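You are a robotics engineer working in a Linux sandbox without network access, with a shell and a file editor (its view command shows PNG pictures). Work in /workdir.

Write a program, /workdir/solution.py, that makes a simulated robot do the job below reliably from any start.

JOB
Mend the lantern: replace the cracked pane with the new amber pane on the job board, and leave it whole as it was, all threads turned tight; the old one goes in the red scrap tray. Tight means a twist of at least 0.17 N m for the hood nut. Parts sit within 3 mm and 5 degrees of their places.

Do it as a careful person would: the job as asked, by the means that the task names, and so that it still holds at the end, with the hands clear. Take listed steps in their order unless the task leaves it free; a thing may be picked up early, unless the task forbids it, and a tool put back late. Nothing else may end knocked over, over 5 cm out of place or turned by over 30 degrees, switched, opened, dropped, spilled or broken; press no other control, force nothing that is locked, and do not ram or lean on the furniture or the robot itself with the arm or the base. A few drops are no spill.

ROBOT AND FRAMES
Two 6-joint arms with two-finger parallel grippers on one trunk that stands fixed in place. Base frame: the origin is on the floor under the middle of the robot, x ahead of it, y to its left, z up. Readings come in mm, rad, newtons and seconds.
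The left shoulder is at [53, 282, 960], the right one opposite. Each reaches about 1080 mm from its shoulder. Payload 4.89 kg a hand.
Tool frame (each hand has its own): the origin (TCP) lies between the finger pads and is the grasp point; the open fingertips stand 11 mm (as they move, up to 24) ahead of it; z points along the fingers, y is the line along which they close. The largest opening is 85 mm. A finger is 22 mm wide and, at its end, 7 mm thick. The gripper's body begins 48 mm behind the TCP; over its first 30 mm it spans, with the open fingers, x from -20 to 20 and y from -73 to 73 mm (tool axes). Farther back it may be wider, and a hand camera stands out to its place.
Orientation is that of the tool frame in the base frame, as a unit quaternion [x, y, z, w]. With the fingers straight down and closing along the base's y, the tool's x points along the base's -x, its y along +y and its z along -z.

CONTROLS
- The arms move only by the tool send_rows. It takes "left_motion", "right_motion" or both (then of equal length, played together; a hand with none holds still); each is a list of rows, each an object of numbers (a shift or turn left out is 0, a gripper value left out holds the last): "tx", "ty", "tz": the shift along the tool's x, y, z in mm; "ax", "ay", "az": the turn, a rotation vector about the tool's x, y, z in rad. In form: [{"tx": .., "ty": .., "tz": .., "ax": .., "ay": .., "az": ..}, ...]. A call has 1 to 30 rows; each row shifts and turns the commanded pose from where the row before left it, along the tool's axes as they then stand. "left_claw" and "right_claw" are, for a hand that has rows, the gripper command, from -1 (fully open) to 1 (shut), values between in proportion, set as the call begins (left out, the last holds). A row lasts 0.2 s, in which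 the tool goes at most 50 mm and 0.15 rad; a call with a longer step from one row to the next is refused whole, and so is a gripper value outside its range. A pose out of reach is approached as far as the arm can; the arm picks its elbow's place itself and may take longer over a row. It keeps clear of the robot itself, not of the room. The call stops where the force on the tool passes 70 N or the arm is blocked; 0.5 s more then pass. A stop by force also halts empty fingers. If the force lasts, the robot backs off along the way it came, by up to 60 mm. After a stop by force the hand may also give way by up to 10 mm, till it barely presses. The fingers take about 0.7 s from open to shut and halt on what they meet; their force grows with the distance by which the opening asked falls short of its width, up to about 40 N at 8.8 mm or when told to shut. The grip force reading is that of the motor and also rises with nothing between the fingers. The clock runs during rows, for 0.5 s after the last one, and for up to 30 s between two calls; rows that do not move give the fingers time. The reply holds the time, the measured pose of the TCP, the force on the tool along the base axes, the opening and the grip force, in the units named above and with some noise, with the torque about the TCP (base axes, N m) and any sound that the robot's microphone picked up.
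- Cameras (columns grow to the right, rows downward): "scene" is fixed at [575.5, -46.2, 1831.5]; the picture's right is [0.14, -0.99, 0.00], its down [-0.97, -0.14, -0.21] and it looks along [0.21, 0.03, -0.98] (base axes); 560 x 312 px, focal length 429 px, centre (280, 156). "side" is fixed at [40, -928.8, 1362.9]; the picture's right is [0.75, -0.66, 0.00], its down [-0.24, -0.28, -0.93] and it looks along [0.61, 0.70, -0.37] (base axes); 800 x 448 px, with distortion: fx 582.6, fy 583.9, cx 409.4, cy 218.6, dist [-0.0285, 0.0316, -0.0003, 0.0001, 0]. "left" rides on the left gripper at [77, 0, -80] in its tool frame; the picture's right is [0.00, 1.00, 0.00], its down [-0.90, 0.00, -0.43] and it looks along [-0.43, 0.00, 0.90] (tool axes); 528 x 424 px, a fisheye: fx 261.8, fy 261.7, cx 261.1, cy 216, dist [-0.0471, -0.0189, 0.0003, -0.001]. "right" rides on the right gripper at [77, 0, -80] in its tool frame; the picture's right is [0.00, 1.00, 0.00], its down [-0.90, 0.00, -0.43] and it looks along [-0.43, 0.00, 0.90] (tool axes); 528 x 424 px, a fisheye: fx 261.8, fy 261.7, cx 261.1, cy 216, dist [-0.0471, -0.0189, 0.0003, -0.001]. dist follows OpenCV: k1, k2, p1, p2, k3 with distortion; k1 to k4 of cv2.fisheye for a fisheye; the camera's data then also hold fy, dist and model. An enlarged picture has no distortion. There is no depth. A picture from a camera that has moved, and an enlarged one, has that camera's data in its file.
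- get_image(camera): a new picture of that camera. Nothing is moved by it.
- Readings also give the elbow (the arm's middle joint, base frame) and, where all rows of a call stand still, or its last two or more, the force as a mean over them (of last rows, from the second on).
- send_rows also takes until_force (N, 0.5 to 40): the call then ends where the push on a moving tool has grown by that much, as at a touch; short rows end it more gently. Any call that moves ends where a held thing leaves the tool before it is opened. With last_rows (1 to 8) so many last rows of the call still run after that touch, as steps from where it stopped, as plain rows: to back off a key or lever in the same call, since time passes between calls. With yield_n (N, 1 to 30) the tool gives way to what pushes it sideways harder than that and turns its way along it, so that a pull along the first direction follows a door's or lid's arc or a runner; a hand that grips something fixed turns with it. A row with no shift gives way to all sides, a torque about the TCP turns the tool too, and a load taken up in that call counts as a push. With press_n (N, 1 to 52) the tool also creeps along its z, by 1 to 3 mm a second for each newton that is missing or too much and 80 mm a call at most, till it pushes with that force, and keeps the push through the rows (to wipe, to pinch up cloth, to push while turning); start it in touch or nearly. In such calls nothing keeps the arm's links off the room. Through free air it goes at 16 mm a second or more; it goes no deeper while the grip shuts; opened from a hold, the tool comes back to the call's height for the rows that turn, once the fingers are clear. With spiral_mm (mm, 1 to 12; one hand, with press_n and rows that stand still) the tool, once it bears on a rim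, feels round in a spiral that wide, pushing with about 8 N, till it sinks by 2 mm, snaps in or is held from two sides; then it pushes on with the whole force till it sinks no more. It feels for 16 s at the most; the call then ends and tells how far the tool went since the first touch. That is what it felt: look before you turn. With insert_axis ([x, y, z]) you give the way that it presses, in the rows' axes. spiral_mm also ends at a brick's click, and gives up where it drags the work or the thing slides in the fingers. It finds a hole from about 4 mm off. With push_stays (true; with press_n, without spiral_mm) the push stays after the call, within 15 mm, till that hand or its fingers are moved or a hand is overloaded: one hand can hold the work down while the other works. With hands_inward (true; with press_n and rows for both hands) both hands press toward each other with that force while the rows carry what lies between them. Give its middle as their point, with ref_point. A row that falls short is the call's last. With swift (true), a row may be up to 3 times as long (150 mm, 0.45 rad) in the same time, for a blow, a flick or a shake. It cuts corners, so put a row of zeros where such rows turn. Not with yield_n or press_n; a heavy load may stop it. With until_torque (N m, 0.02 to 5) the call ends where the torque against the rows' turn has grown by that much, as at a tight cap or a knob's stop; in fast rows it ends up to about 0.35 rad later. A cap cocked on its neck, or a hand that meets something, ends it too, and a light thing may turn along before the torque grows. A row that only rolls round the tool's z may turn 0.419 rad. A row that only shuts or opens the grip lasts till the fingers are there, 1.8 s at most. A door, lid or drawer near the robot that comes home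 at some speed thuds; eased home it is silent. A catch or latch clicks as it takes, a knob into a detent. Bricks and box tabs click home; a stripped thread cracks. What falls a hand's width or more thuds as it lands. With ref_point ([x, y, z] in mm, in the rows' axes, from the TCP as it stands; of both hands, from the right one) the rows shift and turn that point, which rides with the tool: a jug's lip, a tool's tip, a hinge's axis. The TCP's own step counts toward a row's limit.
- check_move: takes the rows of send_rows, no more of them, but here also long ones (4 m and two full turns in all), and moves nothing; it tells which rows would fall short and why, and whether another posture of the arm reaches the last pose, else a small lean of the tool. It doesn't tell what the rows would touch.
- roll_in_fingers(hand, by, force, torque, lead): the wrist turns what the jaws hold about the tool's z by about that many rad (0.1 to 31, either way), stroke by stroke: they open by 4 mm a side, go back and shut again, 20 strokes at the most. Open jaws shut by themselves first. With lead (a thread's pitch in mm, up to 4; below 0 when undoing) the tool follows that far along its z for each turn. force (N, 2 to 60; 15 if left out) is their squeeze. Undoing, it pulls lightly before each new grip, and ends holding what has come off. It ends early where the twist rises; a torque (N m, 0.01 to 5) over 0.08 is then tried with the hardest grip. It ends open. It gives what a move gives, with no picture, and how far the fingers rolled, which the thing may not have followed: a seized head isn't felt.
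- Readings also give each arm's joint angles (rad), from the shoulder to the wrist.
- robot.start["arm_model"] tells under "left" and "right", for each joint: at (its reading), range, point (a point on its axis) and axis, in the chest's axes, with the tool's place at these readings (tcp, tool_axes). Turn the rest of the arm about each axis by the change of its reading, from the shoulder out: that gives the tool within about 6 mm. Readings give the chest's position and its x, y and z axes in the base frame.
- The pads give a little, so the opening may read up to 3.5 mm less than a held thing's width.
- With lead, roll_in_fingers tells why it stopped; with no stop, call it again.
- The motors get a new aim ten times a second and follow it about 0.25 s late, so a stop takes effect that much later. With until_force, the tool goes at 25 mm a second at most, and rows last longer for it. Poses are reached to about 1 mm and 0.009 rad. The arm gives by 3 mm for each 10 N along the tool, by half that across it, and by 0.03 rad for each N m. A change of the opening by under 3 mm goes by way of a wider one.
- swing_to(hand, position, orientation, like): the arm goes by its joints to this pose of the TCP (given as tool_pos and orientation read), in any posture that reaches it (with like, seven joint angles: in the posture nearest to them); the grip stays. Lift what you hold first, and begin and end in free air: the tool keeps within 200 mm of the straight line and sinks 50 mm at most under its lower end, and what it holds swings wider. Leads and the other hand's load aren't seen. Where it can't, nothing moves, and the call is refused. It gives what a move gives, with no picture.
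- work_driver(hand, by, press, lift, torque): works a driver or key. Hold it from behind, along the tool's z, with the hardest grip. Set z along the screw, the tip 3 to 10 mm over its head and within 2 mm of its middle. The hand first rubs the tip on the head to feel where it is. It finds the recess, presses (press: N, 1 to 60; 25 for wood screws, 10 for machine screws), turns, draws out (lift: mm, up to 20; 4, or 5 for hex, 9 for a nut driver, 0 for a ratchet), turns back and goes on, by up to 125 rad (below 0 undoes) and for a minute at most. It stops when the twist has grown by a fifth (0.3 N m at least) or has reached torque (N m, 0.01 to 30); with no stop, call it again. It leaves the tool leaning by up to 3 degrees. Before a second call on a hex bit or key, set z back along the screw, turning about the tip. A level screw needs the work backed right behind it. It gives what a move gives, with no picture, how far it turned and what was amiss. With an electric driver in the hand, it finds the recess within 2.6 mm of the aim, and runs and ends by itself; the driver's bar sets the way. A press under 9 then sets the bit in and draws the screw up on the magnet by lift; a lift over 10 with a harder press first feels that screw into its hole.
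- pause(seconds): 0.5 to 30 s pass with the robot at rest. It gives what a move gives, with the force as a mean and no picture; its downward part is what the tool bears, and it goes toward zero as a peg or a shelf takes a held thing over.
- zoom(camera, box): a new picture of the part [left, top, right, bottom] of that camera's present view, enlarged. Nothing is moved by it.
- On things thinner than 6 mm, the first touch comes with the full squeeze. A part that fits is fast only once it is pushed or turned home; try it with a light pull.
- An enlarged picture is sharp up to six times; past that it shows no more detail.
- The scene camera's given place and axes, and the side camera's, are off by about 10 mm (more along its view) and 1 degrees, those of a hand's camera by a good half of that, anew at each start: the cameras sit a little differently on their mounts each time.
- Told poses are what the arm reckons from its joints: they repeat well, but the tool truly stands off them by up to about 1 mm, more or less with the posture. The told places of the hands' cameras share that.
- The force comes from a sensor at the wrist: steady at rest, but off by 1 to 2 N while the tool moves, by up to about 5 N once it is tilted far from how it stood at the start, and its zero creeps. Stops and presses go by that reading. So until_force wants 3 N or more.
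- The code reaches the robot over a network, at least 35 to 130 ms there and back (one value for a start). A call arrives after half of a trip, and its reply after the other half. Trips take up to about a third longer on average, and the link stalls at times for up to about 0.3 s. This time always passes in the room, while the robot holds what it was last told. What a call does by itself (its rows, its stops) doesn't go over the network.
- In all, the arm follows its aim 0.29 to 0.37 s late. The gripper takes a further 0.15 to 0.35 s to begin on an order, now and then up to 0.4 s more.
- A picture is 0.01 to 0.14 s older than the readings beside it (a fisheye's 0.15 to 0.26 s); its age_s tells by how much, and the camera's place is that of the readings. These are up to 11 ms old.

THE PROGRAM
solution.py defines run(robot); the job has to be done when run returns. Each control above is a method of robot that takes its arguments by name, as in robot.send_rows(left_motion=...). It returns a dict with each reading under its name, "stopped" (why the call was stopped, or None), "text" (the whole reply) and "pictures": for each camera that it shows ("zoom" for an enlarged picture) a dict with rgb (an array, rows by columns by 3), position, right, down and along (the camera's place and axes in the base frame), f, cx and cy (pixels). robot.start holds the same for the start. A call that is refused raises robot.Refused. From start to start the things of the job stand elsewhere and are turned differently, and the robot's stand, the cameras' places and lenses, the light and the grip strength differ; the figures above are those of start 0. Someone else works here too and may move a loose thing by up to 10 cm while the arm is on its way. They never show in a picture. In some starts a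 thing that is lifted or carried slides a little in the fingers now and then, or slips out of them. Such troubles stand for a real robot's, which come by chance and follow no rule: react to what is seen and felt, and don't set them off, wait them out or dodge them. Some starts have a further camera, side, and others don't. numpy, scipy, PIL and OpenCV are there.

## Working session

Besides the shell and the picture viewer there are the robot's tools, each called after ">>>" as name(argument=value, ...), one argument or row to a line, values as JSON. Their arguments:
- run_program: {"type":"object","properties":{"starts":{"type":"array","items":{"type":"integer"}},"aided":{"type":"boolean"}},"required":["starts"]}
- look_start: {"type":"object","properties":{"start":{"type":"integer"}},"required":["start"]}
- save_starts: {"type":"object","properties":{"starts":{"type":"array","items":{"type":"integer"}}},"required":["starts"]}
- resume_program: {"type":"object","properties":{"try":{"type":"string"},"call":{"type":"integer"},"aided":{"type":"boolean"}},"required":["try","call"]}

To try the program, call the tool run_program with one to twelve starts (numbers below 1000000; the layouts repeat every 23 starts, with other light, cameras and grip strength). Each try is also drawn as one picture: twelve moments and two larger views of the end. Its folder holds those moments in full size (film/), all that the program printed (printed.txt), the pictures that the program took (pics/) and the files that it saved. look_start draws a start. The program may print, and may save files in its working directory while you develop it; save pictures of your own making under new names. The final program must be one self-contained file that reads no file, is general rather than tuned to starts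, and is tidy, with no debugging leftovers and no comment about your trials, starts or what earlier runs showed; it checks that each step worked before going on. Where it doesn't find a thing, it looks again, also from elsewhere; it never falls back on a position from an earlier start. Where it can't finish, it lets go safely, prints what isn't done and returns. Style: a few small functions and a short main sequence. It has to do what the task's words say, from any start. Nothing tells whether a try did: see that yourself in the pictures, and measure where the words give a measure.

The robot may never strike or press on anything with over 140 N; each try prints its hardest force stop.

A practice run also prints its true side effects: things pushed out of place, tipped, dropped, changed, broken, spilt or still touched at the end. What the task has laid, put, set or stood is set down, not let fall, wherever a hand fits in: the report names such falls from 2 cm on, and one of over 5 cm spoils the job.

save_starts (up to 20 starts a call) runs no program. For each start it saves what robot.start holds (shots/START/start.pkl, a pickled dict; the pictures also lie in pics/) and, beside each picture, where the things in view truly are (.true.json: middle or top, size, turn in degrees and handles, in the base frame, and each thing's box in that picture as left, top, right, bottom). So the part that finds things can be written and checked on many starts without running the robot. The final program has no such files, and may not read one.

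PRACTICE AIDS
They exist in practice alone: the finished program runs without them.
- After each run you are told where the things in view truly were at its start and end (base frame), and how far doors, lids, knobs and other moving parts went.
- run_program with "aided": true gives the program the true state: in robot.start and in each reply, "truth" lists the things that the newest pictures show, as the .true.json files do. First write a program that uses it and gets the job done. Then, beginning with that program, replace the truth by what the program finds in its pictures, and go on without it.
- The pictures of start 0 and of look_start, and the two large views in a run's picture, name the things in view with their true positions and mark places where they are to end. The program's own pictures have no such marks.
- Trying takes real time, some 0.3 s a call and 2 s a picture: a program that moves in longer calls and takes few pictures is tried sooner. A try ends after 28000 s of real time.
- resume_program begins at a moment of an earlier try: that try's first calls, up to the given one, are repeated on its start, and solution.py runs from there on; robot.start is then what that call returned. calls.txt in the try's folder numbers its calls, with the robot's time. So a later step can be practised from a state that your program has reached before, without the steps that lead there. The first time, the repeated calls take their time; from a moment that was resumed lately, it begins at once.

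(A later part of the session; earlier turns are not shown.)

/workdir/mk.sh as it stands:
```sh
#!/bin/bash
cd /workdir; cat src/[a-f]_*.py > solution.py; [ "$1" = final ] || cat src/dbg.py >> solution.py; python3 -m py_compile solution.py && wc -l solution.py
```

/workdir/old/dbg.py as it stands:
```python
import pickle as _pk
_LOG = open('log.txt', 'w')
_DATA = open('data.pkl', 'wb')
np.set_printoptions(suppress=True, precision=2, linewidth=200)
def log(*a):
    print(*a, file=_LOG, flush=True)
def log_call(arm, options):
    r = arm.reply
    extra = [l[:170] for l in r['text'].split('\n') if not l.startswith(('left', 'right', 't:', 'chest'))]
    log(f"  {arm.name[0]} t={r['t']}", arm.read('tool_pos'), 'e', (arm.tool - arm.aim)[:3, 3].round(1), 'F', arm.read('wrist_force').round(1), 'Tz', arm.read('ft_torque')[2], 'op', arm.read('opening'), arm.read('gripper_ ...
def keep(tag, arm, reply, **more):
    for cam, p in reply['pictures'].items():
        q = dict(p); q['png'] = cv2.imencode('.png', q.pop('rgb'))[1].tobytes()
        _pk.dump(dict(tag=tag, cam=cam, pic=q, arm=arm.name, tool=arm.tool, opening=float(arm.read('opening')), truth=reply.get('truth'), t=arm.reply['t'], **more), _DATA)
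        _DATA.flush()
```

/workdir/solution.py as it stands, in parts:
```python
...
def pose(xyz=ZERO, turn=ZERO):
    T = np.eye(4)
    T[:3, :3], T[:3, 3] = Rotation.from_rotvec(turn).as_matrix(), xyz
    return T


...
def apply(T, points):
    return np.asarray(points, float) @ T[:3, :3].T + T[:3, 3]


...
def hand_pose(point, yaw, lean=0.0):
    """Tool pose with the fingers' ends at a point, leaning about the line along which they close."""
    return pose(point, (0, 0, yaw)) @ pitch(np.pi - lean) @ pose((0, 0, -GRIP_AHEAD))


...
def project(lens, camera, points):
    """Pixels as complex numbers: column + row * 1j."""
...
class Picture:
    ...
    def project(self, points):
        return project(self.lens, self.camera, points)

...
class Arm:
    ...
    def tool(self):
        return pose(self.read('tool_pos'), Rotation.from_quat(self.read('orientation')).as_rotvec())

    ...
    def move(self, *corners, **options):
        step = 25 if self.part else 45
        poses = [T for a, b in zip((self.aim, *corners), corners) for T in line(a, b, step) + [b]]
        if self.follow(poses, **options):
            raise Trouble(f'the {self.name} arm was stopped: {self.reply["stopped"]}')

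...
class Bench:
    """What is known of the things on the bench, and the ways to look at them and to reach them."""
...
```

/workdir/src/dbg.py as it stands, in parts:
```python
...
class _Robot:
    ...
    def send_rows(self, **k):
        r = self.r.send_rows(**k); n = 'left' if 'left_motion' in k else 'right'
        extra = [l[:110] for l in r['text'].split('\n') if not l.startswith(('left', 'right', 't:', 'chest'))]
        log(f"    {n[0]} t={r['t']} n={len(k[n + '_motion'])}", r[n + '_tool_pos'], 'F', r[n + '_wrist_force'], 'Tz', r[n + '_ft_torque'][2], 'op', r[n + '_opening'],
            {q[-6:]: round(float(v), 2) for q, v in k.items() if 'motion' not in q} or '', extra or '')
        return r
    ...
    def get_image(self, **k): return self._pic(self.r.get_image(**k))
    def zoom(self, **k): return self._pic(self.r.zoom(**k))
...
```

>>> run_program(
  starts=[92,93,94,95,96,97,98,99,100,101,102,103],
)

```text
start 92: the program ran to its end; ended at 1214 s after 494 calls; force stops 0; side effects: none; picture: runs/026_start92/film.png
truly, at the start (base frame, mm): amber pane middle [865.0, 250.0, 812.0], turned -90.0 degrees; amber pane middle [825.0, 0.0, 828.0], turned 0.0 degrees; amber pane middle [825.0, 100.0, 828.0], turned 0.0 degrees; brass keeper middle [825.0, 50.0, 892.0], turned -90.0 degrees; lantern hood middle [825.0, 50.0, 923.0], turned -90.0 degrees; hood nut middle [775.0, 100.0, 908.0], turned -90.0 degrees; hood nut middle [875.0, 0.0, 908.0], turned -90.0 degrees; cracked pane middle [775.0, 50.0, 828.0], turned -90.0 degrees; red scrap tray top [845.0, -240.0, 759.0], turned -90.0 degrees
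truly, at the end (base frame, mm): amber pane middle [775.0, 48.0, 828.0], turned -89.0 degrees; amber pane middle [826.0, -1.0, 828.0], turned 1.0 degrees; amber pane middle [875.0, 50.0, 828.0], turned -89.0 degrees; amber pane middle [825.0, 99.0, 828.0], turned 1.0 degrees; brass keeper middle [826.0, 49.0, 892.0], turned -89.0 degrees; lantern hood middle [826.0, 49.0, 923.0], turned -89.0 degrees; hood nut middle [775.0, 98.0, 908.0], turned -61.0 degrees; hood nut middle [788.0, -40.0, 762.0], turned -151.0 degrees; cracked pane middle [847.0, -265.0, 761.0], turned -180.0 degrees; red scrap tray top [845.0, -241.0, 759.0], turned -90.0 degrees; lantern frame middle [825.0, 49.0, 830.0], turned -89.0 degrees; job board middle [795.0, 50.0, 755.0], turned -90.0 degrees; scrap tray middle [845.0, -241.0, 770.0], turned -90.0 degrees; lantern leaflet middle [1113.0, -178.0, 873.0], turned -90.0 degrees
The near nut is tight at 0.27 N m.
the far nut is no longer where it was
the fingers bumped into something at the far nut
the fingers bumped into something at the far nut
the fingers bumped into something at the far nut
the fingers bumped into something at the far nut
the fingers bumped into something at the far nut
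the fingers bumped into something at the far nut
the fingers bumped into something at the far nut
the fingers bumped into something at the far nut
the fingers bumped into something at the far nut
the fingers bumped into something at the far nut
the fingers bumped into something at the far nut
the fingers bumped into something at the far nut
the fingers bumped into something at the far nut
giving up; not done: screw_on far nut

start 93: the program ran to its end; ended at 837 s after 392 calls; force stops 0; side effects: none; picture: runs/026_start93/film.png
truly, at the start (base frame, mm): amber pane middle [865.0, 200.0, 812.0], turned -90.0 degrees; amber pane middle [825.0, -50.0, 828.0], turned 0.0 degrees; brass keeper middle [825.0, 0.0, 892.0], turned -90.0 degrees; lantern hood middle [825.0, 0.0, 923.0], turned -90.0 degrees; hood nut middle [775.0, 50.0, 908.0], turned -90.0 degrees; hood nut middle [875.0, -50.0, 908.0], turned -90.0 degrees; cracked pane middle [775.0, 0.0, 828.0], turned -90.0 degrees; red scrap tray top [845.0, -290.0, 759.0], turned -90.0 degrees
truly, at the end (base frame, mm): amber pane middle [774.0, -2.0, 828.0], turned -90.0 degrees; amber pane middle [824.0, -52.0, 828.0], turned 0.0 degrees; amber pane middle [875.0, -2.0, 828.0], turned -91.0 degrees; amber pane middle [825.0, 49.0, 828.0], turned 0.0 degrees; brass keeper middle [825.0, -1.0, 892.0], turned -91.0 degrees; lantern hood middle [825.0, -2.0, 923.0], turned -90.0 degrees; hood nut middle [775.0, 49.0, 908.0], turned -66.0 degrees; hood nut middle [874.0, -52.0, 908.0], turned 1.0 degrees; cracked pane middle [845.0, -315.0, 761.0], turned 180.0 degrees; red scrap tray top [845.0, -291.0, 759.0], turned -90.0 degrees; scrap tray middle [845.0, -291.0, 770.0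], turned -90.0 degrees
The near nut is tight at 0.29 N m.
The far nut is tight at 0.26 N m.
The lantern is mended.

start 94: the program ran to its end; ended at 820 s after 393 calls; force stops 0; side effects: none; picture: runs/026_start94/film.png
truly, at the start (base frame, mm): amber pane middle [865.0, 200.0, 812.0], turned -90.0 degrees; amber pane middle [825.0, -50.0, 828.0], turned 0.0 degrees; amber pane middle [825.0, 50.0, 828.0], turned 0.0 degrees; brass keeper middle [825.0, 0.0, 892.0], turned -90.0 degrees; lantern hood middle [825.0, 0.0, 923.0], turned -90.0 degrees; hood nut middle [775.0, 50.0, 908.0], turned -90.0 degrees; hood nut middle [875.0, -50.0, 908.0], turned -90.0 degrees; cracked pane middle [775.0, 0.0, 828.0], turned -90.0 degrees; red scrap tray top [845.0, -290.0, 759.0], turned -90.0 degrees; scrap tray middle [845.0, -290.0, 770.0], turned -90.0 degrees
truly, at the end (base frame, mm): amber pane middle [775.0, -2.0, 828.0], turned -91.0 degrees; amber pane middle [825.0, -51.0, 828.0], turned -1.0 degrees; amber pane middle [875.0, -1.0, 828.0], turned -90.0 degrees; amber pane middle [826.0, 49.0, 828.0], turned 0.0 degrees; brass keeper middle [825.0, -1.0, 892.0], turned -90.0 degrees; lantern hood middle [826.0, -1.0, 923.0], turned -90.0 degrees; hood nut middle [776.0, 49.0, 908.0], turned -65.0 degrees; hood nut middle [875.0, -52.0, 908.0], turned -4.0 degrees; cracked pane middle [845.0, -315.0, 761.0], turned 180.0 degrees; red scrap tray top [845.0, -291.0, 759.0], turned -90.0 degrees; scrap tray middle [845.0, -291.0, 770.0], turned -90.0 degrees
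The near nut is tight at 0.26 N m.
The far nut is tight at 0.27 N m.
The lantern is mended.

start 95: the program ran to its end; ended at 894 s after 405 calls; force stops 0; side effects: none; picture: runs/026_start95/film.png
truly, at the start (base frame, mm): amber pane middle [865.0, 250.0, 812.0], turned -90.0 degrees; amber pane middle [825.0, 0.0, 828.0], turned 0.0 degrees; amber pane middle [825.0, 100.0, 828.0], turned 0.0 degrees; brass keeper middle [825.0, 50.0, 892.0], turned -90.0 degrees; lantern hood middle [825.0, 50.0, 923.0], turned -90.0 degrees; hood nut middle [775.0, 100.0, 908.0], turned -90.0 degrees; hood nut middle [875.0, 0.0, 908.0], turned -90.0 degrees; cracked pane middle [775.0, 50.0, 828.0], turned -90.0 degrees; red scrap tray top [845.0, -240.0, 759.0], turned -90.0 degrees
truly, at the end (base frame, mm): amber pane middle [776.0, 48.0, 828.0], turned -90.0 degrees; amber pane middle [825.0, -3.0, 828.0], turned 0.0 degrees; amber pane middle [876.0, 48.0, 828.0], turned -90.0 degrees; amber pane middle [825.0, 98.0, 828.0], turned 0.0 degrees; brass keeper middle [826.0, 48.0, 892.0], turned -90.0 degrees; lantern hood middle [826.0, 48.0, 923.0], turned -90.0 degrees; hood nut middle [776.0, 98.0, 908.0], turned -63.0 degrees; hood nut middle [875.0, -3.0, 908.0], turned -121.0 degrees; cracked pane middle [846.0, -216.0, 761.0], turned 180.0 degrees; red scrap tray top [845.0, -240.0, 759.0], turned -90.0 degrees
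The near nut is tight at 0.28 N m.
the far nut is no longer where it was
The far nut is tight at 0.25 N m.
The lantern is mended.

start 96: the program ran to its end; ended at 871 s after 391 calls; force stops 0; side effects: none; picture: runs/026_start96/film.png
truly, at the start (base frame, mm): amber pane middle [865.0, 200.0, 812.0], turned -90.0 degrees; amber pane middle [825.0, -50.0, 828.0], turned 0.0 degrees; amber pane middle [825.0, 50.0, 828.0], turned 0.0 degrees; brass keeper middle [825.0, 0.0, 892.0], turned -90.0 degrees; lantern hood middle [825.0, 0.0, 923.0], turned -90.0 degrees; hood nut middle [775.0, 50.0, 908.0], turned -90.0 degrees; hood nut middle [875.0, -50.0, 908.0], turned -90.0 degrees; cracked pane middle [775.0, 0.0, 828.0], turned -90.0 degrees; red scrap tray top [845.0, -290.0, 759.0], turned -90.0 degrees
truly, at the end (base frame, mm): amber pane middle [776.0, -1.0, 828.0], turned -90.0 degrees; amber pane middle [825.0, -52.0, 828.0], turned 0.0 degrees; amber pane middle [876.0, -2.0, 828.0], turned -90.0 degrees; amber pane middle [826.0, 48.0, 828.0], turned 0.0 degrees; brass keeper middle [826.0, -1.0, 892.0], turned -90.0 degrees; lantern hood middle [827.0, -2.0, 923.0], turned -90.0 degrees; hood nut middle [776.0, 49.0, 908.0], turned -66.0 degrees; hood nut middle [875.0, -52.0, 908.0], turned -24.0 degrees; cracked pane middle [846.0, -315.0, 761.0], turned 180.0 degrees; red scrap tray top [845.0, -290.0, 759.0], turned -90.0 degrees; scrap tray middle [845.0, -290.0, 770.0], turned -90.0 degrees
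The near nut is tight at 0.27 N m.
The far nut is tight at 0.25 N m.
The lantern is mended.

start 97: the program ran to its end; ended at 858 s after 403 calls; force stops 0; side effects: none; picture: runs/026_start97/film.png
truly, at the start (base frame, mm): amber pane middle [865.0, 200.0, 812.0], turned -90.0 degrees; amber pane middle [825.0, -50.0, 828.0], turned 0.0 degrees; amber pane middle [825.0, 50.0, 828.0], turned 0.0 degrees; brass keeper middle [825.0, 0.0, 892.0], turned -90.0 degrees; lantern hood middle [825.0, 0.0, 923.0], turned -90.0 degrees; hood nut middle [775.0, 50.0, 908.0], turned -90.0 degrees; hood nut middle [875.0, -50.0, 908.0], turned -90.0 degrees; cracked pane middle [775.0, 0.0, 828.0], turned -90.0 degrees; red scrap tray top [845.0, -290.0, 759.0], turned -90.0 degrees; lantern frame middle [824.0, 0.0, 830.0], turned -90.0 degrees; job board middle [795.0, 0.0, 755.0], turned -90.0 degrees
truly, at the end (base frame, mm): amber pane middle [776.0, -3.0, 828.0], turned -91.0 degrees; amber pane middle [825.0, -52.0, 828.0], turned -1.0 degrees; amber pane middle [875.0, -3.0, 828.0], turned -91.0 degrees; amber pane middle [826.0, 48.0, 828.0], turned 0.0 degrees; brass keeper middle [825.0, -2.0, 892.0], turned -91.0 degrees; lantern hood middle [825.0, -3.0, 923.0], turned -90.0 degrees; hood nut middle [776.0, 48.0, 908.0], turned -64.0 degrees; hood nut middle [875.0, -53.0, 908.0], turned 8.0 degrees; cracked pane middle [845.0, -315.0, 761.0], turned 180.0 degrees; red scrap tray top [845.0, -290.0, 759.0], turned -90.0 degrees; scrap tray middle [845.0, -290.0, 770.0], turned -90.0 degrees
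The near nut is tight at 0.27 N m.
The far nut is tight at 0.25 N m.
The lantern is mended.

start 98: the program ran to its end; ended at 892 s after 416 calls; force stops 0; side effects: none; picture: runs/026_start98/film.png
truly, at the start (base frame, mm): amber pane middle [865.0, 200.0, 812.0], turned -90.0 degrees; amber pane middle [825.0, -50.0, 828.0], turned 0.0 degrees; amber pane middle [825.0, 50.0, 828.0], turned 0.0 degrees; brass keeper middle [825.0, 0.0, 892.0], turned -90.0 degrees; lantern hood middle [825.0, 0.0, 923.0], turned -90.0 degrees; hood nut middle [775.0, 50.0, 908.0], turned -90.0 degrees; hood nut middle [875.0, -50.0, 908.0], turned -90.0 degrees; cracked pane middle [775.0, 0.0, 828.0], turned -90.0 degrees; red scrap tray top [845.0, -290.0, 759.0], turned -90.0 degrees
truly, at the end (base frame, mm): amber pane middle [775.0, -2.0, 828.0], turned -90.0 degrees; amber pane middle [825.0, -52.0, 828.0], turned 0.0 degrees; amber pane middle [875.0, -1.0, 828.0], turned -90.0 degrees; amber pane middle [825.0, 49.0, 828.0], turned 0.0 degrees; brass keeper middle [825.0, -1.0, 892.0], turned -90.0 degrees; lantern hood middle [826.0, -2.0, 923.0], turned -90.0 degrees; hood nut middle [775.0, 48.0, 908.0], turned -64.0 degrees; hood nut middle [876.0, -52.0, 908.0], turned 10.0 degrees; cracked pane middle [847.0, -314.0, 761.0], turned -180.0 degrees; red scrap tray top [845.0, -290.0, 759.0], turned -90.0 degrees; scrap tray middle [845.0, -290.0, 770.0], turned -90.0 degrees
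the new pane slipped out of the fingers
The near nut is tight at 0.28 N m.
The far nut is tight at 0.25 N m.
The lantern is mended.

start 99: the program ran to its end; ended at 892 s after 410 calls; force stops 0; side effects: none; picture: runs/026_start99/film.png
truly, at the start (base frame, mm): amber pane middle [865.0, 150.0, 812.0], turned -90.0 degrees; amber pane middle [825.0, -100.0, 828.0], turned 0.0 degrees; amber pane middle [825.0, 0.0, 828.0], turned 0.0 degrees; brass keeper middle [825.0, -50.0, 892.0], turned -90.0 degrees; lantern hood middle [825.0, -50.0, 923.0], turned -90.0 degrees; hood nut middle [775.0, 0.0, 908.0], turned -90.0 degrees; hood nut middle [875.0, -100.0, 908.0], turned -90.0 degrees; cracked pane middle [775.0, -50.0, 828.0], turned -90.0 degrees; red scrap tray top [845.0, -340.0, 759.0], turned -90.0 degrees
truly, at the end (base frame, mm): amber pane middle [775.0, -51.0, 828.0], turned -91.0 degrees; amber pane middle [825.0, -101.0, 828.0], turned 0.0 degrees; amber pane middle [875.0, -51.0, 828.0], turned -90.0 degrees; amber pane middle [825.0, 0.0, 828.0], turned 0.0 degrees; brass keeper middle [825.0, -50.0, 892.0], turned -91.0 degrees; lantern hood middle [826.0, -50.0, 923.0], turned -90.0 degrees; hood nut middle [776.0, 0.0, 908.0], turned -64.0 degrees; hood nut middle [875.0, -101.0, 908.0], turned -6.0 degrees; cracked pane middle [846.0, -365.0, 761.0], turned 180.0 degrees; red scrap tray top [845.0, -340.0, 759.0], turned -90.0 degrees; scrap tray middle [845.0, -340.0, 770.0], turned -90.0 degrees
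the near nut is no longer where it was
The near nut is tight at 0.25 N m.
The far nut is tight at 0.25 N m.
The lantern is mended.

start 100: the program ran to its end; ended at 850 s after 384 calls; force stops 0; side effects: none; picture: runs/026_start100/film.png
truly, at the start (base frame, mm): amber pane middle [865.0, 200.0, 812.0], turned -90.0 degrees; amber pane middle [825.0, -50.0, 828.0], turned 0.0 degrees; amber pane middle [825.0, 50.0, 828.0], turned 0.0 degrees; brass keeper middle [825.0, 0.0, 892.0], turned -90.0 degrees; lantern hood middle [825.0, 0.0, 923.0], turned -90.0 degrees; hood nut middle [775.0, 50.0, 908.0], turned -90.0 degrees; hood nut middle [875.0, -50.0, 908.0], turned -90.0 degrees; cracked pane middle [775.0, 0.0, 828.0], turned -90.0 degrees; red scrap tray top [845.0, -290.0, 759.0], turned -90.0 degrees
truly, at the end (base frame, mm): amber pane middle [774.0, -1.0, 828.0], turned -90.0 degrees; amber pane middle [824.0, -51.0, 828.0], turned 0.0 degrees; amber pane middle [875.0, -1.0, 828.0], turned -90.0 degrees; amber pane middle [824.0, 50.0, 828.0], turned 0.0 degrees; brass keeper middle [825.0, 0.0, 892.0], turned -90.0 degrees; lantern hood middle [824.0, -1.0, 923.0], turned -90.0 degrees; hood nut middle [775.0, 49.0, 908.0], turned -66.0 degrees; hood nut middle [874.0, -51.0, 908.0], turned 15.0 degrees; cracked pane middle [845.0, -314.0, 761.0], turned 180.0 degrees; red scrap tray top [845.0, -290.0, 759.0], turned -90.0 degrees; scrap tray middle [845.0, -290.0, 770.0], turned -90.0 degrees
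The near nut is tight at 0.26 N m.
The far nut is tight at 0.28 N m.
The lantern is mended.

start 101: the program ran to its end; ended at 850 s after 388 calls; force stops 0; side effects: none; picture: runs/026_start101/film.png
truly, at the start (base frame, mm): amber pane middle [865.0, 150.0, 812.0], turned -90.0 degrees; amber pane middle [825.0, -100.0, 828.0], turned 0.0 degrees; amber pane middle [825.0, 0.0, 828.0], turned 0.0 degrees; brass keeper middle [825.0, -50.0, 892.0], turned -90.0 degrees; lantern hood middle [825.0, -50.0, 923.0], turned -90.0 degrees; hood nut middle [775.0, 0.0, 908.0], turned -90.0 degrees; hood nut middle [875.0, -100.0, 908.0], turned -90.0 degrees; cracked pane middle [775.0, -50.0, 828.0], turned -90.0 degrees; red scrap tray top [845.0, -340.0, 759.0], turned -90.0 degrees
truly, at the end (base frame, mm): amber pane middle [775.0, -50.0, 828.0], turned -90.0 degrees; amber pane middle [825.0, -100.0, 828.0], turned 0.0 degrees; amber pane middle [875.0, -50.0, 828.0], turned -90.0 degrees; amber pane middle [825.0, 0.0, 828.0], turned 0.0 degrees; brass keeper middle [824.0, -50.0, 892.0], turned -90.0 degrees; lantern hood middle [825.0, -50.0, 923.0], turned -90.0 degrees; hood nut middle [775.0, 0.0, 908.0], turned -55.0 degrees; hood nut middle [874.0, -100.0, 908.0], turned -8.0 degrees; cracked pane middle [846.0, -365.0, 761.0], turned 180.0 degrees; red scrap tray top [845.0, -340.0, 759.0], turned -90.0 degrees; scrap tray middle [845.0, -340.0, 770.0], turned -90.0 degrees
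The near nut is tight at 0.25 N m.
The far nut is tight at 0.26 N m.
The lantern is mended.

start 102: the program ran to its end; ended at 857 s after 389 calls; force stops 0; side effects: none; picture: runs/026_start102/film.png
truly, at the start (base frame, mm): amber pane middle [865.0, 200.0, 812.0], turned -90.0 degrees; amber pane middle [825.0, -50.0, 828.0], turned 0.0 degrees; amber pane middle [825.0, 50.0, 828.0], turned 0.0 degrees; brass keeper middle [825.0, 0.0, 892.0], turned -90.0 degrees; lantern hood middle [825.0, 0.0, 923.0], turned -90.0 degrees; hood nut middle [775.0, 50.0, 908.0], turned -90.0 degrees; hood nut middle [875.0, -50.0, 908.0], turned -90.0 degrees; cracked pane middle [775.0, 0.0, 828.0], turned -90.0 degrees; red scrap tray top [845.0, -290.0, 759.0], turned -90.0 degrees; scrap tray middle [845.0, -290.0, 770.0], turned -90.0 degrees; lantern frame middle [824.0, 0.0, 830.0], turned -90.0 degrees
truly, at the end (base frame, mm): amber pane middle [775.0, -1.0, 828.0], turned -90.0 degrees; amber pane middle [825.0, -51.0, 828.0], turned 0.0 degrees; amber pane middle [875.0, 0.0, 828.0], turned -90.0 degrees; amber pane middle [825.0, 49.0, 828.0], turned 0.0 degrees; brass keeper middle [825.0, 0.0, 892.0], turned -90.0 degrees; lantern hood middle [825.0, 0.0, 923.0], turned -90.0 degrees; hood nut middle [775.0, 49.0, 908.0], turned -63.0 degrees; hood nut middle [875.0, -51.0, 908.0], turned 5.0 degrees; cracked pane middle [844.0, -314.0, 761.0], turned 180.0 degrees; red scrap tray top [845.0, -290.0, 759.0], turned -90.0 degrees; scrap tray middle [845.0, -290.0, 770.0], turned -90.0 degrees
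The near nut is tight at 0.26 N m.
The far nut is tight at 0.26 N m.
The lantern is mended.

start 103: the program ran to its end; ended at 908 s after 402 calls; force stops 0; side effects: none; picture: runs/026_start103/film.png
truly, at the start (base frame, mm): amber pane middle [865.0, 200.0, 812.0], turned -90.0 degrees; amber pane middle [825.0, -50.0, 828.0], turned 0.0 degrees; amber pane middle [825.0, 50.0, 828.0], turned 0.0 degrees; brass keeper middle [825.0, 0.0, 892.0], turned -90.0 degrees; lantern hood middle [825.0, 0.0, 923.0], turned -90.0 degrees; hood nut middle [775.0, 50.0, 908.0], turned -90.0 degrees; hood nut middle [875.0, -50.0, 908.0], turned -90.0 degrees; cracked pane middle [775.0, 0.0, 828.0], turned -90.0 degrees; red scrap tray top [845.0, -290.0, 759.0], turned -90.0 degrees
truly, at the end (base frame, mm): amber pane middle [775.0, -1.0, 828.0], turned -90.0 degrees; amber pane middle [825.0, -51.0, 828.0], turned 0.0 degrees; amber pane middle [875.0, -1.0, 828.0], turned -90.0 degrees; amber pane middle [825.0, 50.0, 828.0], turned 0.0 degrees; brass keeper middle [825.0, 0.0, 892.0], turned -90.0 degrees; lantern hood middle [825.0, -1.0, 923.0], turned -90.0 degrees; hood nut middle [775.0, 50.0, 908.0], turned -67.0 degrees; hood nut middle [875.0, -51.0, 908.0], turned -10.0 degrees; cracked pane middle [846.0, -315.0, 761.0], turned 180.0 degrees; red scrap tray top [845.0, -290.0, 759.0], turned -90.0 degrees; scrap tray middle [845.0, -290.0, 770.0], turned -90.0 degrees
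The near nut is tight at 0.26 N m.
the fingers missed the far nut
The far nut is tight at 0.27 N m.
The lantern is mended.
```

View /workdir/runs/026_start92/film.png

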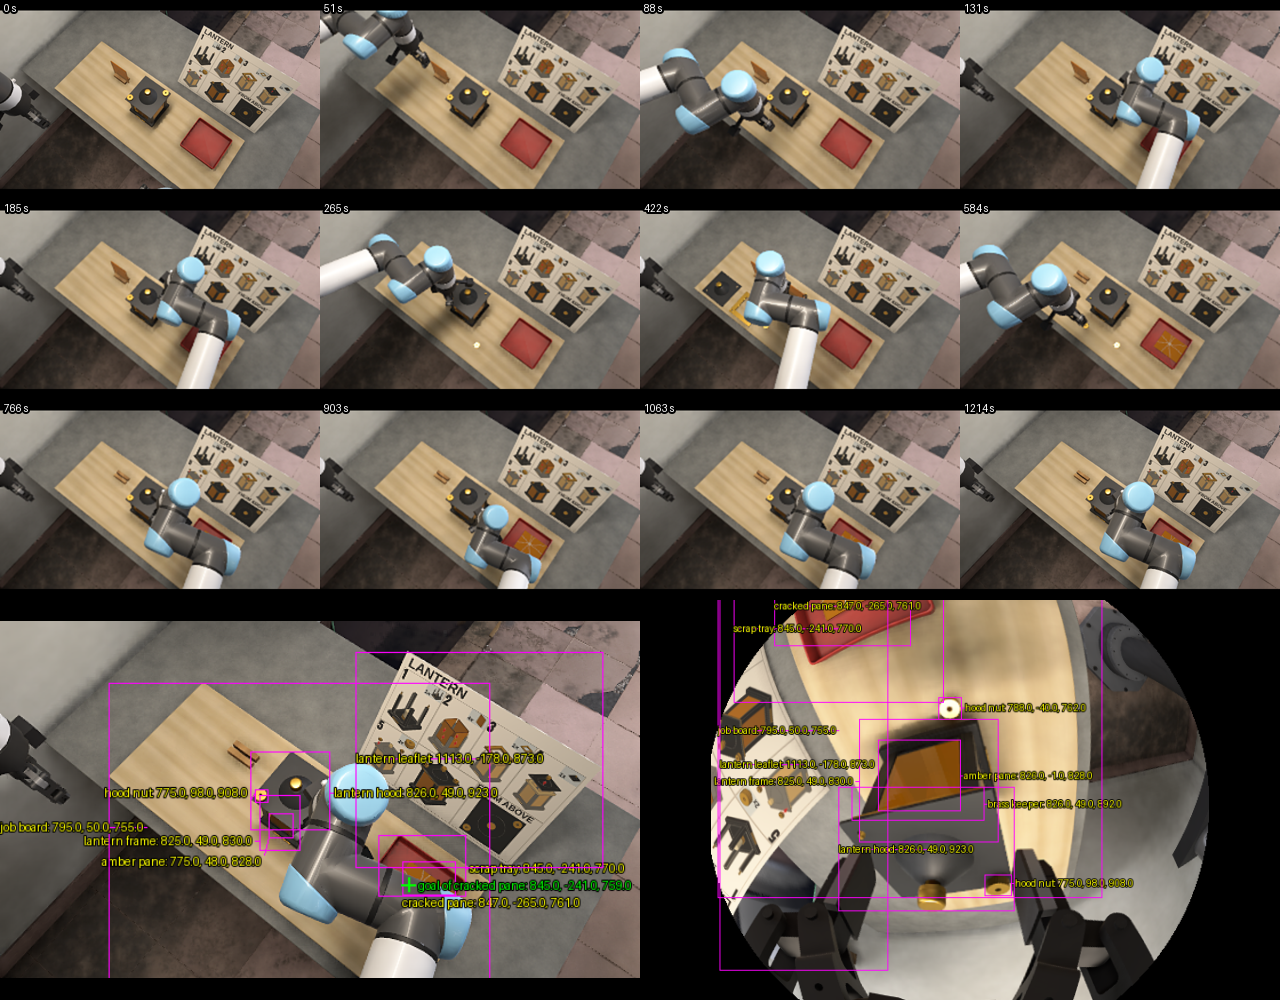

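```bash
cd /workdir && ls runs/026_start92 runs/026_start92/film; ls runs/026_start92/pics | tail -8; tail -130 runs/026_start92/calls.txt | head -70 | cut -c1-220
```

```text
runs/026_start92:
calls.txt
film
film.png
pics
printed.txt
solution.py

runs/026_start92/film:
00_0s.png
01_51s.png
02_88s.png
03_131s.png
04_185s.png
05_265s.png
06_422s.png
07_584s.png
08_766s.png
09_903s.png
10_1063s.png
11_1214s.png
531_zoom.json
531_zoom.png
538_zoom.json
538_zoom.png
541_zoom.json
541_zoom.png
544_zoom.json
544_zoom.png
365 820.5 s send_rows
366 827.9 s send_rows
367 827.9 s zoom
368 829.3 s send_rows
369 830.6 s send_rows
370 831.7 s send_rows
371 833.4 s send_rows
372 841.4 s send_rows
373 845.6 s send_rows
374 845.6 s zoom
375 852.1 s send_rows
376 852.2 s zoom
377 857.8 s send_rows
378 865.1 s send_rows
379 865.2 s zoom
380 866.5 s send_rows
381 867.9 s send_rows
382 868.9 s send_rows
383 870.5 s send_rows
384 878.6 s send_rows
385 882.7 s send_rows
386 882.7 s zoom
387 889.4 s send_rows
388 889.5 s zoom
389 895.4 s send_rows
390 902.7 s send_rows
391 902.7 s zoom
392 904.1 s send_rows
393 905.4 s send_rows
394 906.5 s send_rows
395 908.0 s send_rows
396 916.0 s send_rows
397 920.2 s send_rows
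398 920.2 s zoom
399 926.2 s send_rows
400 926.2 s zoom
401 932.0 s send_rows
402 939.4 s send_rows
403 939.4 s zoom
404 940.8 s send_rows
405 942.1 s send_rows
406 943.2 s send_rows
407 944.7 s send_rows
408 952.8 s send_rows
409 956.9 s send_rows
410 956.9 s zoom
411 963.0 s send_rows
412 963.1 s zoom
413 969.0 s send_rows
414 976.3 s send_rows
415 976.4 s zoom
416 977.8 s send_rows
417 979.0 s send_rows
418 980.1 s send_rows
419 981.6 s send_rows
420 989.7 s send_rows
421 993.6 s send_rows
422 993.7 s zoom
423 999.8 s send_rows
424 999.8 s zoom
425 1005.6 s send_rows
426 1013.0 s send_rows
427 1013.0 s zoom
428 1014.4 s send_rows
429 1015.7 s send_rows
430 1016.7 s send_rows
431 1018.2 s send_rows
432 1026.3 s send_rows
433 1030.2 s send_rows
434 1030.3 s zoom
```

```bash
cd /workdir && ./mk.sh
```

```text
1191 solution.py
```

>>> run_program(
  starts=[92],
)

```text
start 92: the program ran to its end; ended at 879 s after 419 calls; force stops 0; side effects: none; picture: runs/027_start92/film.png
truly, at the start (base frame, mm): amber pane middle [865.0, 250.0, 812.0], turned -90.0 degrees; amber pane middle [825.0, 0.0, 828.0], turned 0.0 degrees; amber pane middle [825.0, 100.0, 828.0], turned 0.0 degrees; brass keeper middle [825.0, 50.0, 892.0], turned -90.0 degrees; lantern hood middle [825.0, 50.0, 923.0], turned -90.0 degrees; hood nut middle [775.0, 100.0, 908.0], turned -90.0 degrees; hood nut middle [875.0, 0.0, 908.0], turned -90.0 degrees; cracked pane middle [775.0, 50.0, 828.0], turned -90.0 degrees; red scrap tray top [845.0, -240.0, 759.0], turned -90.0 degrees
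truly, at the end (base frame, mm): amber pane middle [774.0, 47.0, 828.0], turned -91.0 degrees; amber pane middle [824.0, -3.0, 828.0], turned -1.0 degrees; amber pane middle [874.0, 47.0, 828.0], turned -91.0 degrees; amber pane middle [825.0, 97.0, 828.0], turned -1.0 degrees; brass keeper middle [825.0, 47.0, 892.0], turned -91.0 degrees; lantern hood middle [825.0, 47.0, 923.0], turned -91.0 degrees; hood nut middle [775.0, 98.0, 908.0], turned -59.0 degrees; hood nut middle [874.0, -3.0, 908.0], turned -109.0 degrees; cracked pane middle [845.0, -216.0, 761.0], turned 180.0 degrees; red scrap tray top [845.0, -240.0, 759.0], turned -90.0 degrees
twist 0.25
The near nut is tight at 0.25 N m.
twist 0.08
twist 0.26
The far nut is tight at 0.26 N m.
The lantern is mended.
t 879.1 pics 81 cpu 77
```

```bash
cd /workdir && grep -v "^    [lr] t=" runs/027_start92/log.txt | sed -n '/== screw_on far nut/,$p' | cut -c1-200; cat runs/026_start92/pics/541_zoom.json; echo; cat runs/026_start92/pics/544_zoom.json; ls runs/026_start92/pics | tail -100 | grep png | tr '\n' ' '
```

```text
== screw_on far nut
  (hunt #72 0.82
  (tint 0.89
  identify far nut True #73 0.94 0.94 0.93 0.92 [710.6 -79.6 755.8  -0.    0.    0.6] -> [711.  -79.6 755.8  -0.    0.    1.4] 
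  (hunt #73 0.94 0.94 0.93 0.92
  identify lantern True #74 0.69 0.69 0.69 0.69 [825.4  49.2 755.9  -0.1   0.1  -0. ] -> [825.4  49.5 755.9  -0.1   0.   -0.1] 
  stroke right 27 60
  sight far nut True #75 0.76 [711.1 -79.7 755.8  -0.    0.   16.4] 
  held far nut #76 0.91 0.90 0.88 [ 0.9 -0.4  3.2 -0.  -0.1  0. ] 
  stud #77 0.81 0.80 0.18 [874.78  -1.05 901.92] [-0.6 -0.7  0. ]
  pull True
  held far nut #78 0.93 0.92 0.16 [ 0.4 -0.  -0.2  0.   0.  -0. ] 
  stud #79 0.78 0.78 0.13 [874.63  -1.08 901.92] [-0.8 -0.7  0. ]
  pull False
  twist 0.08185953592780805
  twist 0.257554988647609
  (hunt #79 0.78 0.78 0.13
  identify lantern True #80 0.67 0.67 0.67 0.67 [825.4  49.5 755.9  -0.1   0.   -0.1] -> [824.7  47.6 755.8  -0.   -0.1  -0.7] 
  sight far nut True #81 0.72 [874.2  -3.5 901.9  -0.   -0.1  -0.9] 
{"position": [710.3, 51.9, 1075.0], "right": [0.0035, 1.0, -0.0084], "down": [0.859, 0.0012, 0.5119], "along": [0.5119, -0.009, -0.859], "f": 456.7, "cx": 293.2, "cy": 291.6, "age_s": 0.211}
{"position": [760.0, -136.2, 892.3], "right": [-0.9616, 0.2744, -0.0028], "down": [0.2052, 0.7258, 0.6567], "along": [0.1822, 0.6309, -0.7542], "f": 1900.6, "cx": 366.2, "cy": 383.8, "age_s": 0.21}322_zoom.png 325_zoom.png 335_zoom.png 336_zoom.png 368_zoom.png 369_zoom.png 372_zoom.png 374_zoom.png 378_zoom.png 383_zoom.png 385_right.png 386_zoom.png 388_zoom.png 391_zoom.png 399_zoom.png 401_zoom.png 404_zoom.png 412_zoom.png 414_zoom.png 417_zoom.png 424_zoom.png 427_zoom.png 430_zoom.png 437_zoom.png 439_zoom.png 443_zoom.png 450_zoom.png 452_zoom.png 455_zoom.png 463_zoom.png 465_zoom.png 468_zoom.png 475_zoom.png 477_zoom.png 481_zoom.png 488_zoom.png 490_zoom.png 493_zoom.png 501_zoom.png 503_zoom.png 506_zoom.png 513_zoom.png 515_zoom.png 519_zoom.png 526_zoom.png 528_zoom.png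 531_zoom.png 538_zoom.png 541_zoom.png 544_zoom.png 
```

```bash
cd /workdir && python3 - <<'E'
import cv2,numpy as np
ims=[cv2.imread(f'runs/026_start92/pics/{n}_zoom.png') for n in (538,541,544)]+[cv2.imread('runs/026_start92/pics/385_right.png')]
ims=[cv2.resize(i,None,fx=420/i.shape[0],fy=420/i.shape[0]) for i in ims]
cv2.imwrite('v/a.png',np.hstack(ims))
E
tail -16 runs/026_start92/calls.txt; cat ds.py | head -40
```

```text
479 1166.2 s send_rows
480 1174.3 s send_rows
481 1178.4 s send_rows
482 1178.4 s zoom
483 1184.7 s send_rows
484 1184.8 s zoom
485 1190.8 s send_rows
486 1198.1 s send_rows
487 1198.2 s zoom
488 1199.5 s send_rows
489 1200.8 s send_rows
490 1201.9 s send_rows
491 1203.4 s send_rows
492 1211.5 s send_rows
493 1213.0 s send_rows
494 1213.9 s send_rows
import pickle, numpy as np, cv2
def load(path):
    out=[]
    with open(path if path.endswith('.pkl') else path+'/data.pkl','rb') as f:
        while True:
            try: d=pickle.load(f)
            except EOFError: break
            d['pic']['rgb']=cv2.imdecode(np.frombuffer(d['pic'].pop('png'),np.uint8),1)
            out.append(d)
    return out
def sheet(items,out,cols=3,scale=1.0):
    ims=[]
    for lab,im in items:
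        im=cv2.resize(np.ascontiguousarray(im[...,::-1]),None,fx=scale,fy=scale,interpolation=cv2.INTER_AREA if scale<1 else cv2.INTER_CUBIC)
        cv2.putText(im,str(lab),(4,16),0,0.55,(0,255,0),1,cv2.LINE_AA); ims.append(im)
    h=max(i.shape[0] for i in ims); w=max(i.shape[1] for i in ims)
    rows=(len(ims)+cols-1)//cols
    S=np.zeros((rows*h,cols*w,3),np.uint8)
    for k,im in enumerate(ims): S[k//cols*h:k//cols*h+im.shape[0],k%cols*w:k%cols*w+im.shape[1]]=im
    cv2.imwrite(out,S)
```

View /workdir/v/a.png

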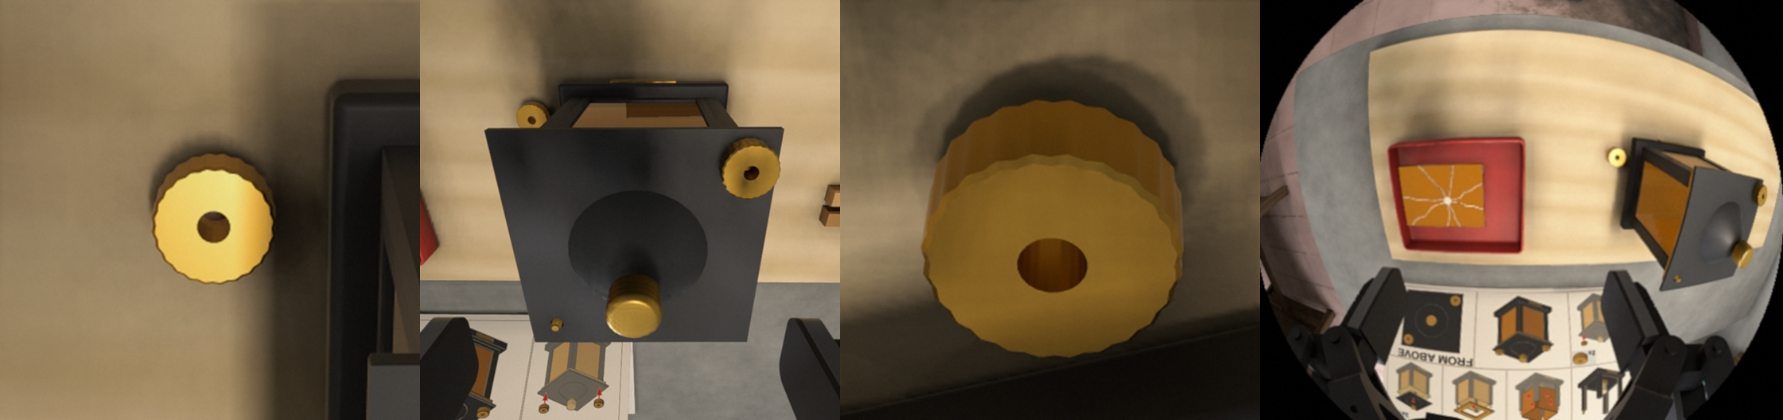

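```bash
cd /workdir && cat src/[a-f]_*.py > solution.py && cat >> solution.py <<'E'

np.set_printoptions(suppress=True, precision=2)
def run(robot):
    print(robot.start['text'][:900])
    r = robot.start
    def T(r): return pose(r['right_tool_pos'], Rotation.from_quat(r['right_orientation']).as_rotvec())
    T0 = T(r); print(T0)
    F0, M0 = np.array(r['right_wrist_force']), np.array(r['right_ft_torque'])
    d = T0[:3, :3].T @ (0, 0, -2.0)
    for k in range(9):
        r = robot.send_rows(right_motion=[dict(tx=d[0], ty=d[1], tz=d[2]), {}, {}])
        F, M = np.array(r['right_wrist_force']) - F0, np.array(r['right_ft_torque']) - M0
        print(r['right_tool_pos'], F, M * 1000, 'nearest point in tool', T0[:3, :3].T @ np.cross(F, M * 1000) / (F @ F + 1e-6), 'dir', T0[:3, :3].T @ F)
        if np.linalg.norm(F) > 12: break
    robot.get_image(camera='right'); robot.get_image(camera='scene')
E
```

```text
(no output)
```

>>> resume_program(
  try="026_start92",
  call=489,
)

```text
start 92: the program ran to its end; ended at 1206 s after 6 calls; force stops 0; side effects: lantern hood is still touched; picture: runs/028_start92/film.png
truly, at the start (base frame, mm): amber pane middle [865.0, 250.0, 812.0], turned -90.0 degrees; amber pane middle [825.0, 0.0, 828.0], turned 0.0 degrees; amber pane middle [825.0, 100.0, 828.0], turned 0.0 degrees; brass keeper middle [825.0, 50.0, 892.0], turned -90.0 degrees; lantern hood middle [825.0, 50.0, 923.0], turned -90.0 degrees; hood nut middle [775.0, 100.0, 908.0], turned -90.0 degrees; hood nut middle [875.0, 0.0, 908.0], turned -90.0 degrees; cracked pane middle [775.0, 50.0, 828.0], turned -90.0 degrees; red scrap tray top [845.0, -240.0, 759.0], turned -90.0 degrees
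truly, at the end (base frame, mm): amber pane middle [775.0, 48.0, 828.0], turned -89.0 degrees; amber pane middle [826.0, -1.0, 828.0], turned 1.0 degrees; amber pane middle [825.0, 99.0, 828.0], turned 1.0 degrees; brass keeper middle [826.0, 49.0, 892.0], turned -89.0 degrees; lantern hood middle [826.0, 49.0, 923.0], turned -89.0 degrees; hood nut middle [775.0, 98.0, 908.0], turned -61.0 degrees; hood nut middle [788.0, -40.0, 762.0], turned -151.0 degrees; cracked pane middle [847.0, -265.0, 761.0], turned -180.0 degrees; red scrap tray top [845.0, -241.0, 759.0], turned -90.0 degrees; lantern frame middle [825.0, 49.0, 830.0], turned -89.0 degrees; job board middle [795.0, 50.0, 755.0], turned -90.0 degrees; scrap tray middle [845.0, -241.0, 770.0], turned -90.0 degrees; lantern leaflet middle [1113.0, -178.0, 873.0], turned -90.0 degrees
t: 1200.8
left_tool_pos: [539.0, 339.0, 1078.4]
left_orientation: [-0.003, 1.0, 0.0, 0.001]
left_wrist_force: [-0.3, -0.1, -0.2]
left_mean force: [-0.39, 0.18, -0.27]
left_ft_torque: [0.05, -0.04, -0.01]
left_opening: 85.3
left_gripper_force: 0.0
left_joint angles: [-0.112, -0.047, 0.0, 1.782, 1.737, 1.571, -0.106]
left_elbow: [40.8, 411.0, 1385.0]
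right_tool_pos: [787.6, -43.7, 807.6]
right_orientation: [-0.597, 0.789, 0.085, 0.115]
right_wrist_force: [-2.9, -0.4, 16.6]
right_mean force: [-2.24, -0.35, 15.96]
right_ft_torque: [0.5, -0.15, 0.01]
right_opening: 40.1
right_gripper_force: 0.0
right_joint angles: [0.239, 0.885, 0.0, 1.236, 2.269, 1.323, -1.037]
right_elbow: [378.1, -334.9, 1229.0]
right joints allow a turn about the tool's z of: [4.014, -1.92]
chest position: [-0.4, 0.2, 960.1]
chest axes: [[1.0, 0.0, 0.0005], [0.0, 1.0, 0.0], [-0.0005, 0.0, 1.0]]
[[ -0.26  -0.96   0.08 787.6 ]
 [ -0.92   0.27   0.27 -43.7 ]
 [ -0.28  -0.    -0.96 807.6 ]
 [  0.     0.     0.     1.  ]]
[787.4, -43.7, 807.5] [1.9 0.8 1.8] [-30. 210.  40.] nearest point in tool [ 12.05  39.54 -62.58] dir [-1.74 -1.62 -1.36]
[787.4, -43.4, 807.4] [1.6 1.2 5. ] [ 20. 180.   0.] nearest point in tool [  2.32  30.77 -10.28] dir [-2.94 -1.23 -4.34]
[787.9, -43.1, 807.3] [0.8 0.8 8.3] [120. 180. -10.] nearest point in tool [-7.83 24.49  1.52] dir [-3.3  -0.58 -7.68]
[788.2, -43.0, 807.3] [-0.2  1.9 12.5] [110. 160. -30.] nearest point in tool [-4.13 14.71  2.74] dir [ -5.24   0.67 -11.49]
```

```bash
cd /workdir && ls runs/028_start92/* && python3 - <<'E'
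import cv2,numpy as np,glob
f=sorted(glob.glob('runs/028_start92/pics/*.png'))[-2:]
ims=[cv2.imread(x) for x in f]+[cv2.imread('start0/pics/000_side.png')]
ims=[cv2.resize(i,None,fx=500/i.shape[0],fy=500/i.shape[0]) for i in ims]
cv2.imwrite('v/a.png',np.hstack(ims))
E
```

```text
runs/028_start92/calls.txt
runs/028_start92/film.png
runs/028_start92/printed.txt
runs/028_start92/solution.py

runs/028_start92/film:
00_0s.png
01_51s.png
02_88s.png
03_147s.png
04_210s.png
05_295s.png
06_422s.png
07_584s.png
08_766s.png
09_953s.png
10_1124s.png
11_1206s.png

runs/028_start92/pics:
552_right.json
552_right.png
553_scene.json
553_scene.png
```

View /workdir/v/a.png

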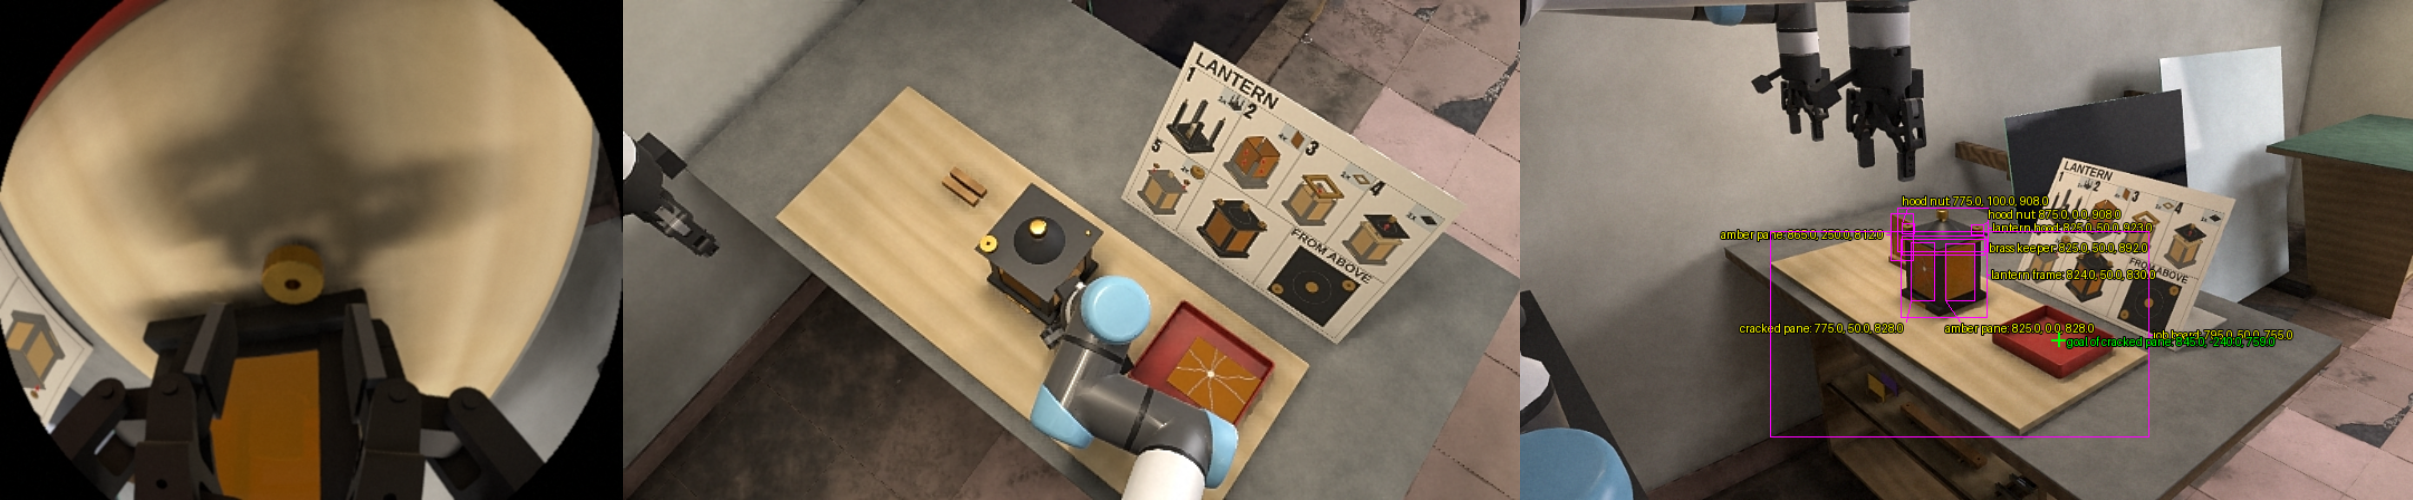

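```bash
cd /workdir && cat src/[a-f]_*.py > solution.py && cat >> solution.py <<'E'

import pickle
def run(robot):
    b = Bench(robot); arm = b.arms[1]; out = []
    side = robot.start['pictures']['side']
    p = np.array(side['position']); a = np.array(side['along'])
    h = np.arctan2(arm.tool[1, 3] - p[1], arm.tool[0, 3] - p[0])
    for yaw in (h - np.pi / 2, h):
        arm.move(hand_pose((480, -330, 1150), yaw), still=2, opening=40)
        cam = pose(p); cam[:3, :3] = np.column_stack([side[k] for k in ('right', 'down', 'along')])
        c = project(dict(side, model=None), cam, apply(arm.tool, [(0, 0, -90)]))[0]
        z = robot.zoom(camera='side', box=[int(c.real - 120), max(0, int(c.imag - 120)), int(c.real + 120), int(c.imag + 120)])['pictures']['zoom']
        out.append((z, arm.tool))
    pickle.dump(out, open('hand.pkl', 'wb'))
E
```

```text
(no output)
```

>>> run_program(
  starts=[0],
  aided=true,
)

```text
start 0: the program ran to its end; ended at 6 s after 4 calls; force stops 0; side effects: none; picture: runs/029_start0/film.png
truly, at the start (base frame, mm): amber pane middle [865.0, 250.0, 812.0], turned -90.0 degrees; amber pane middle [825.0, 0.0, 828.0], turned 0.0 degrees; amber pane middle [825.0, 100.0, 828.0], turned 0.0 degrees; brass keeper middle [825.0, 50.0, 892.0], turned -90.0 degrees; lantern hood middle [825.0, 50.0, 923.0], turned -90.0 degrees; hood nut middle [775.0, 100.0, 908.0], turned -90.0 degrees; hood nut middle [875.0, 0.0, 908.0], turned -90.0 degrees; cracked pane middle [775.0, 50.0, 828.0], turned -90.0 degrees; red scrap tray top [845.0, -240.0, 759.0], turned -90.0 degrees; lantern frame middle [824.0, 50.0, 830.0], turned -90.0 degrees; job board middle [795.0, 50.0, 755.0], turned -90.0 degrees
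truly, at the end (base frame, mm): amber pane middle [865.0, 250.0, 812.0], turned -90.0 degrees; amber pane middle [825.0, 0.0, 828.0], turned 0.0 degrees; amber pane middle [825.0, 100.0, 828.0], turned 0.0 degrees; brass keeper middle [825.0, 50.0, 892.0], turned -90.0 degrees; lantern hood middle [825.0, 50.0, 923.0], turned -90.0 degrees; hood nut middle [775.0, 100.0, 908.0], turned -90.0 degrees; hood nut middle [875.0, 0.0, 908.0], turned -90.0 degrees; cracked pane middle [775.0, 50.0, 828.0], turned -90.0 degrees; red scrap tray top [845.0, -240.0, 759.0], turned -90.0 degrees; lantern frame middle [824.0, 50.0, 830.0], turned -90.0 degrees; job board middle [795.0, 50.0, 755.0], turned -90.0 degrees
```

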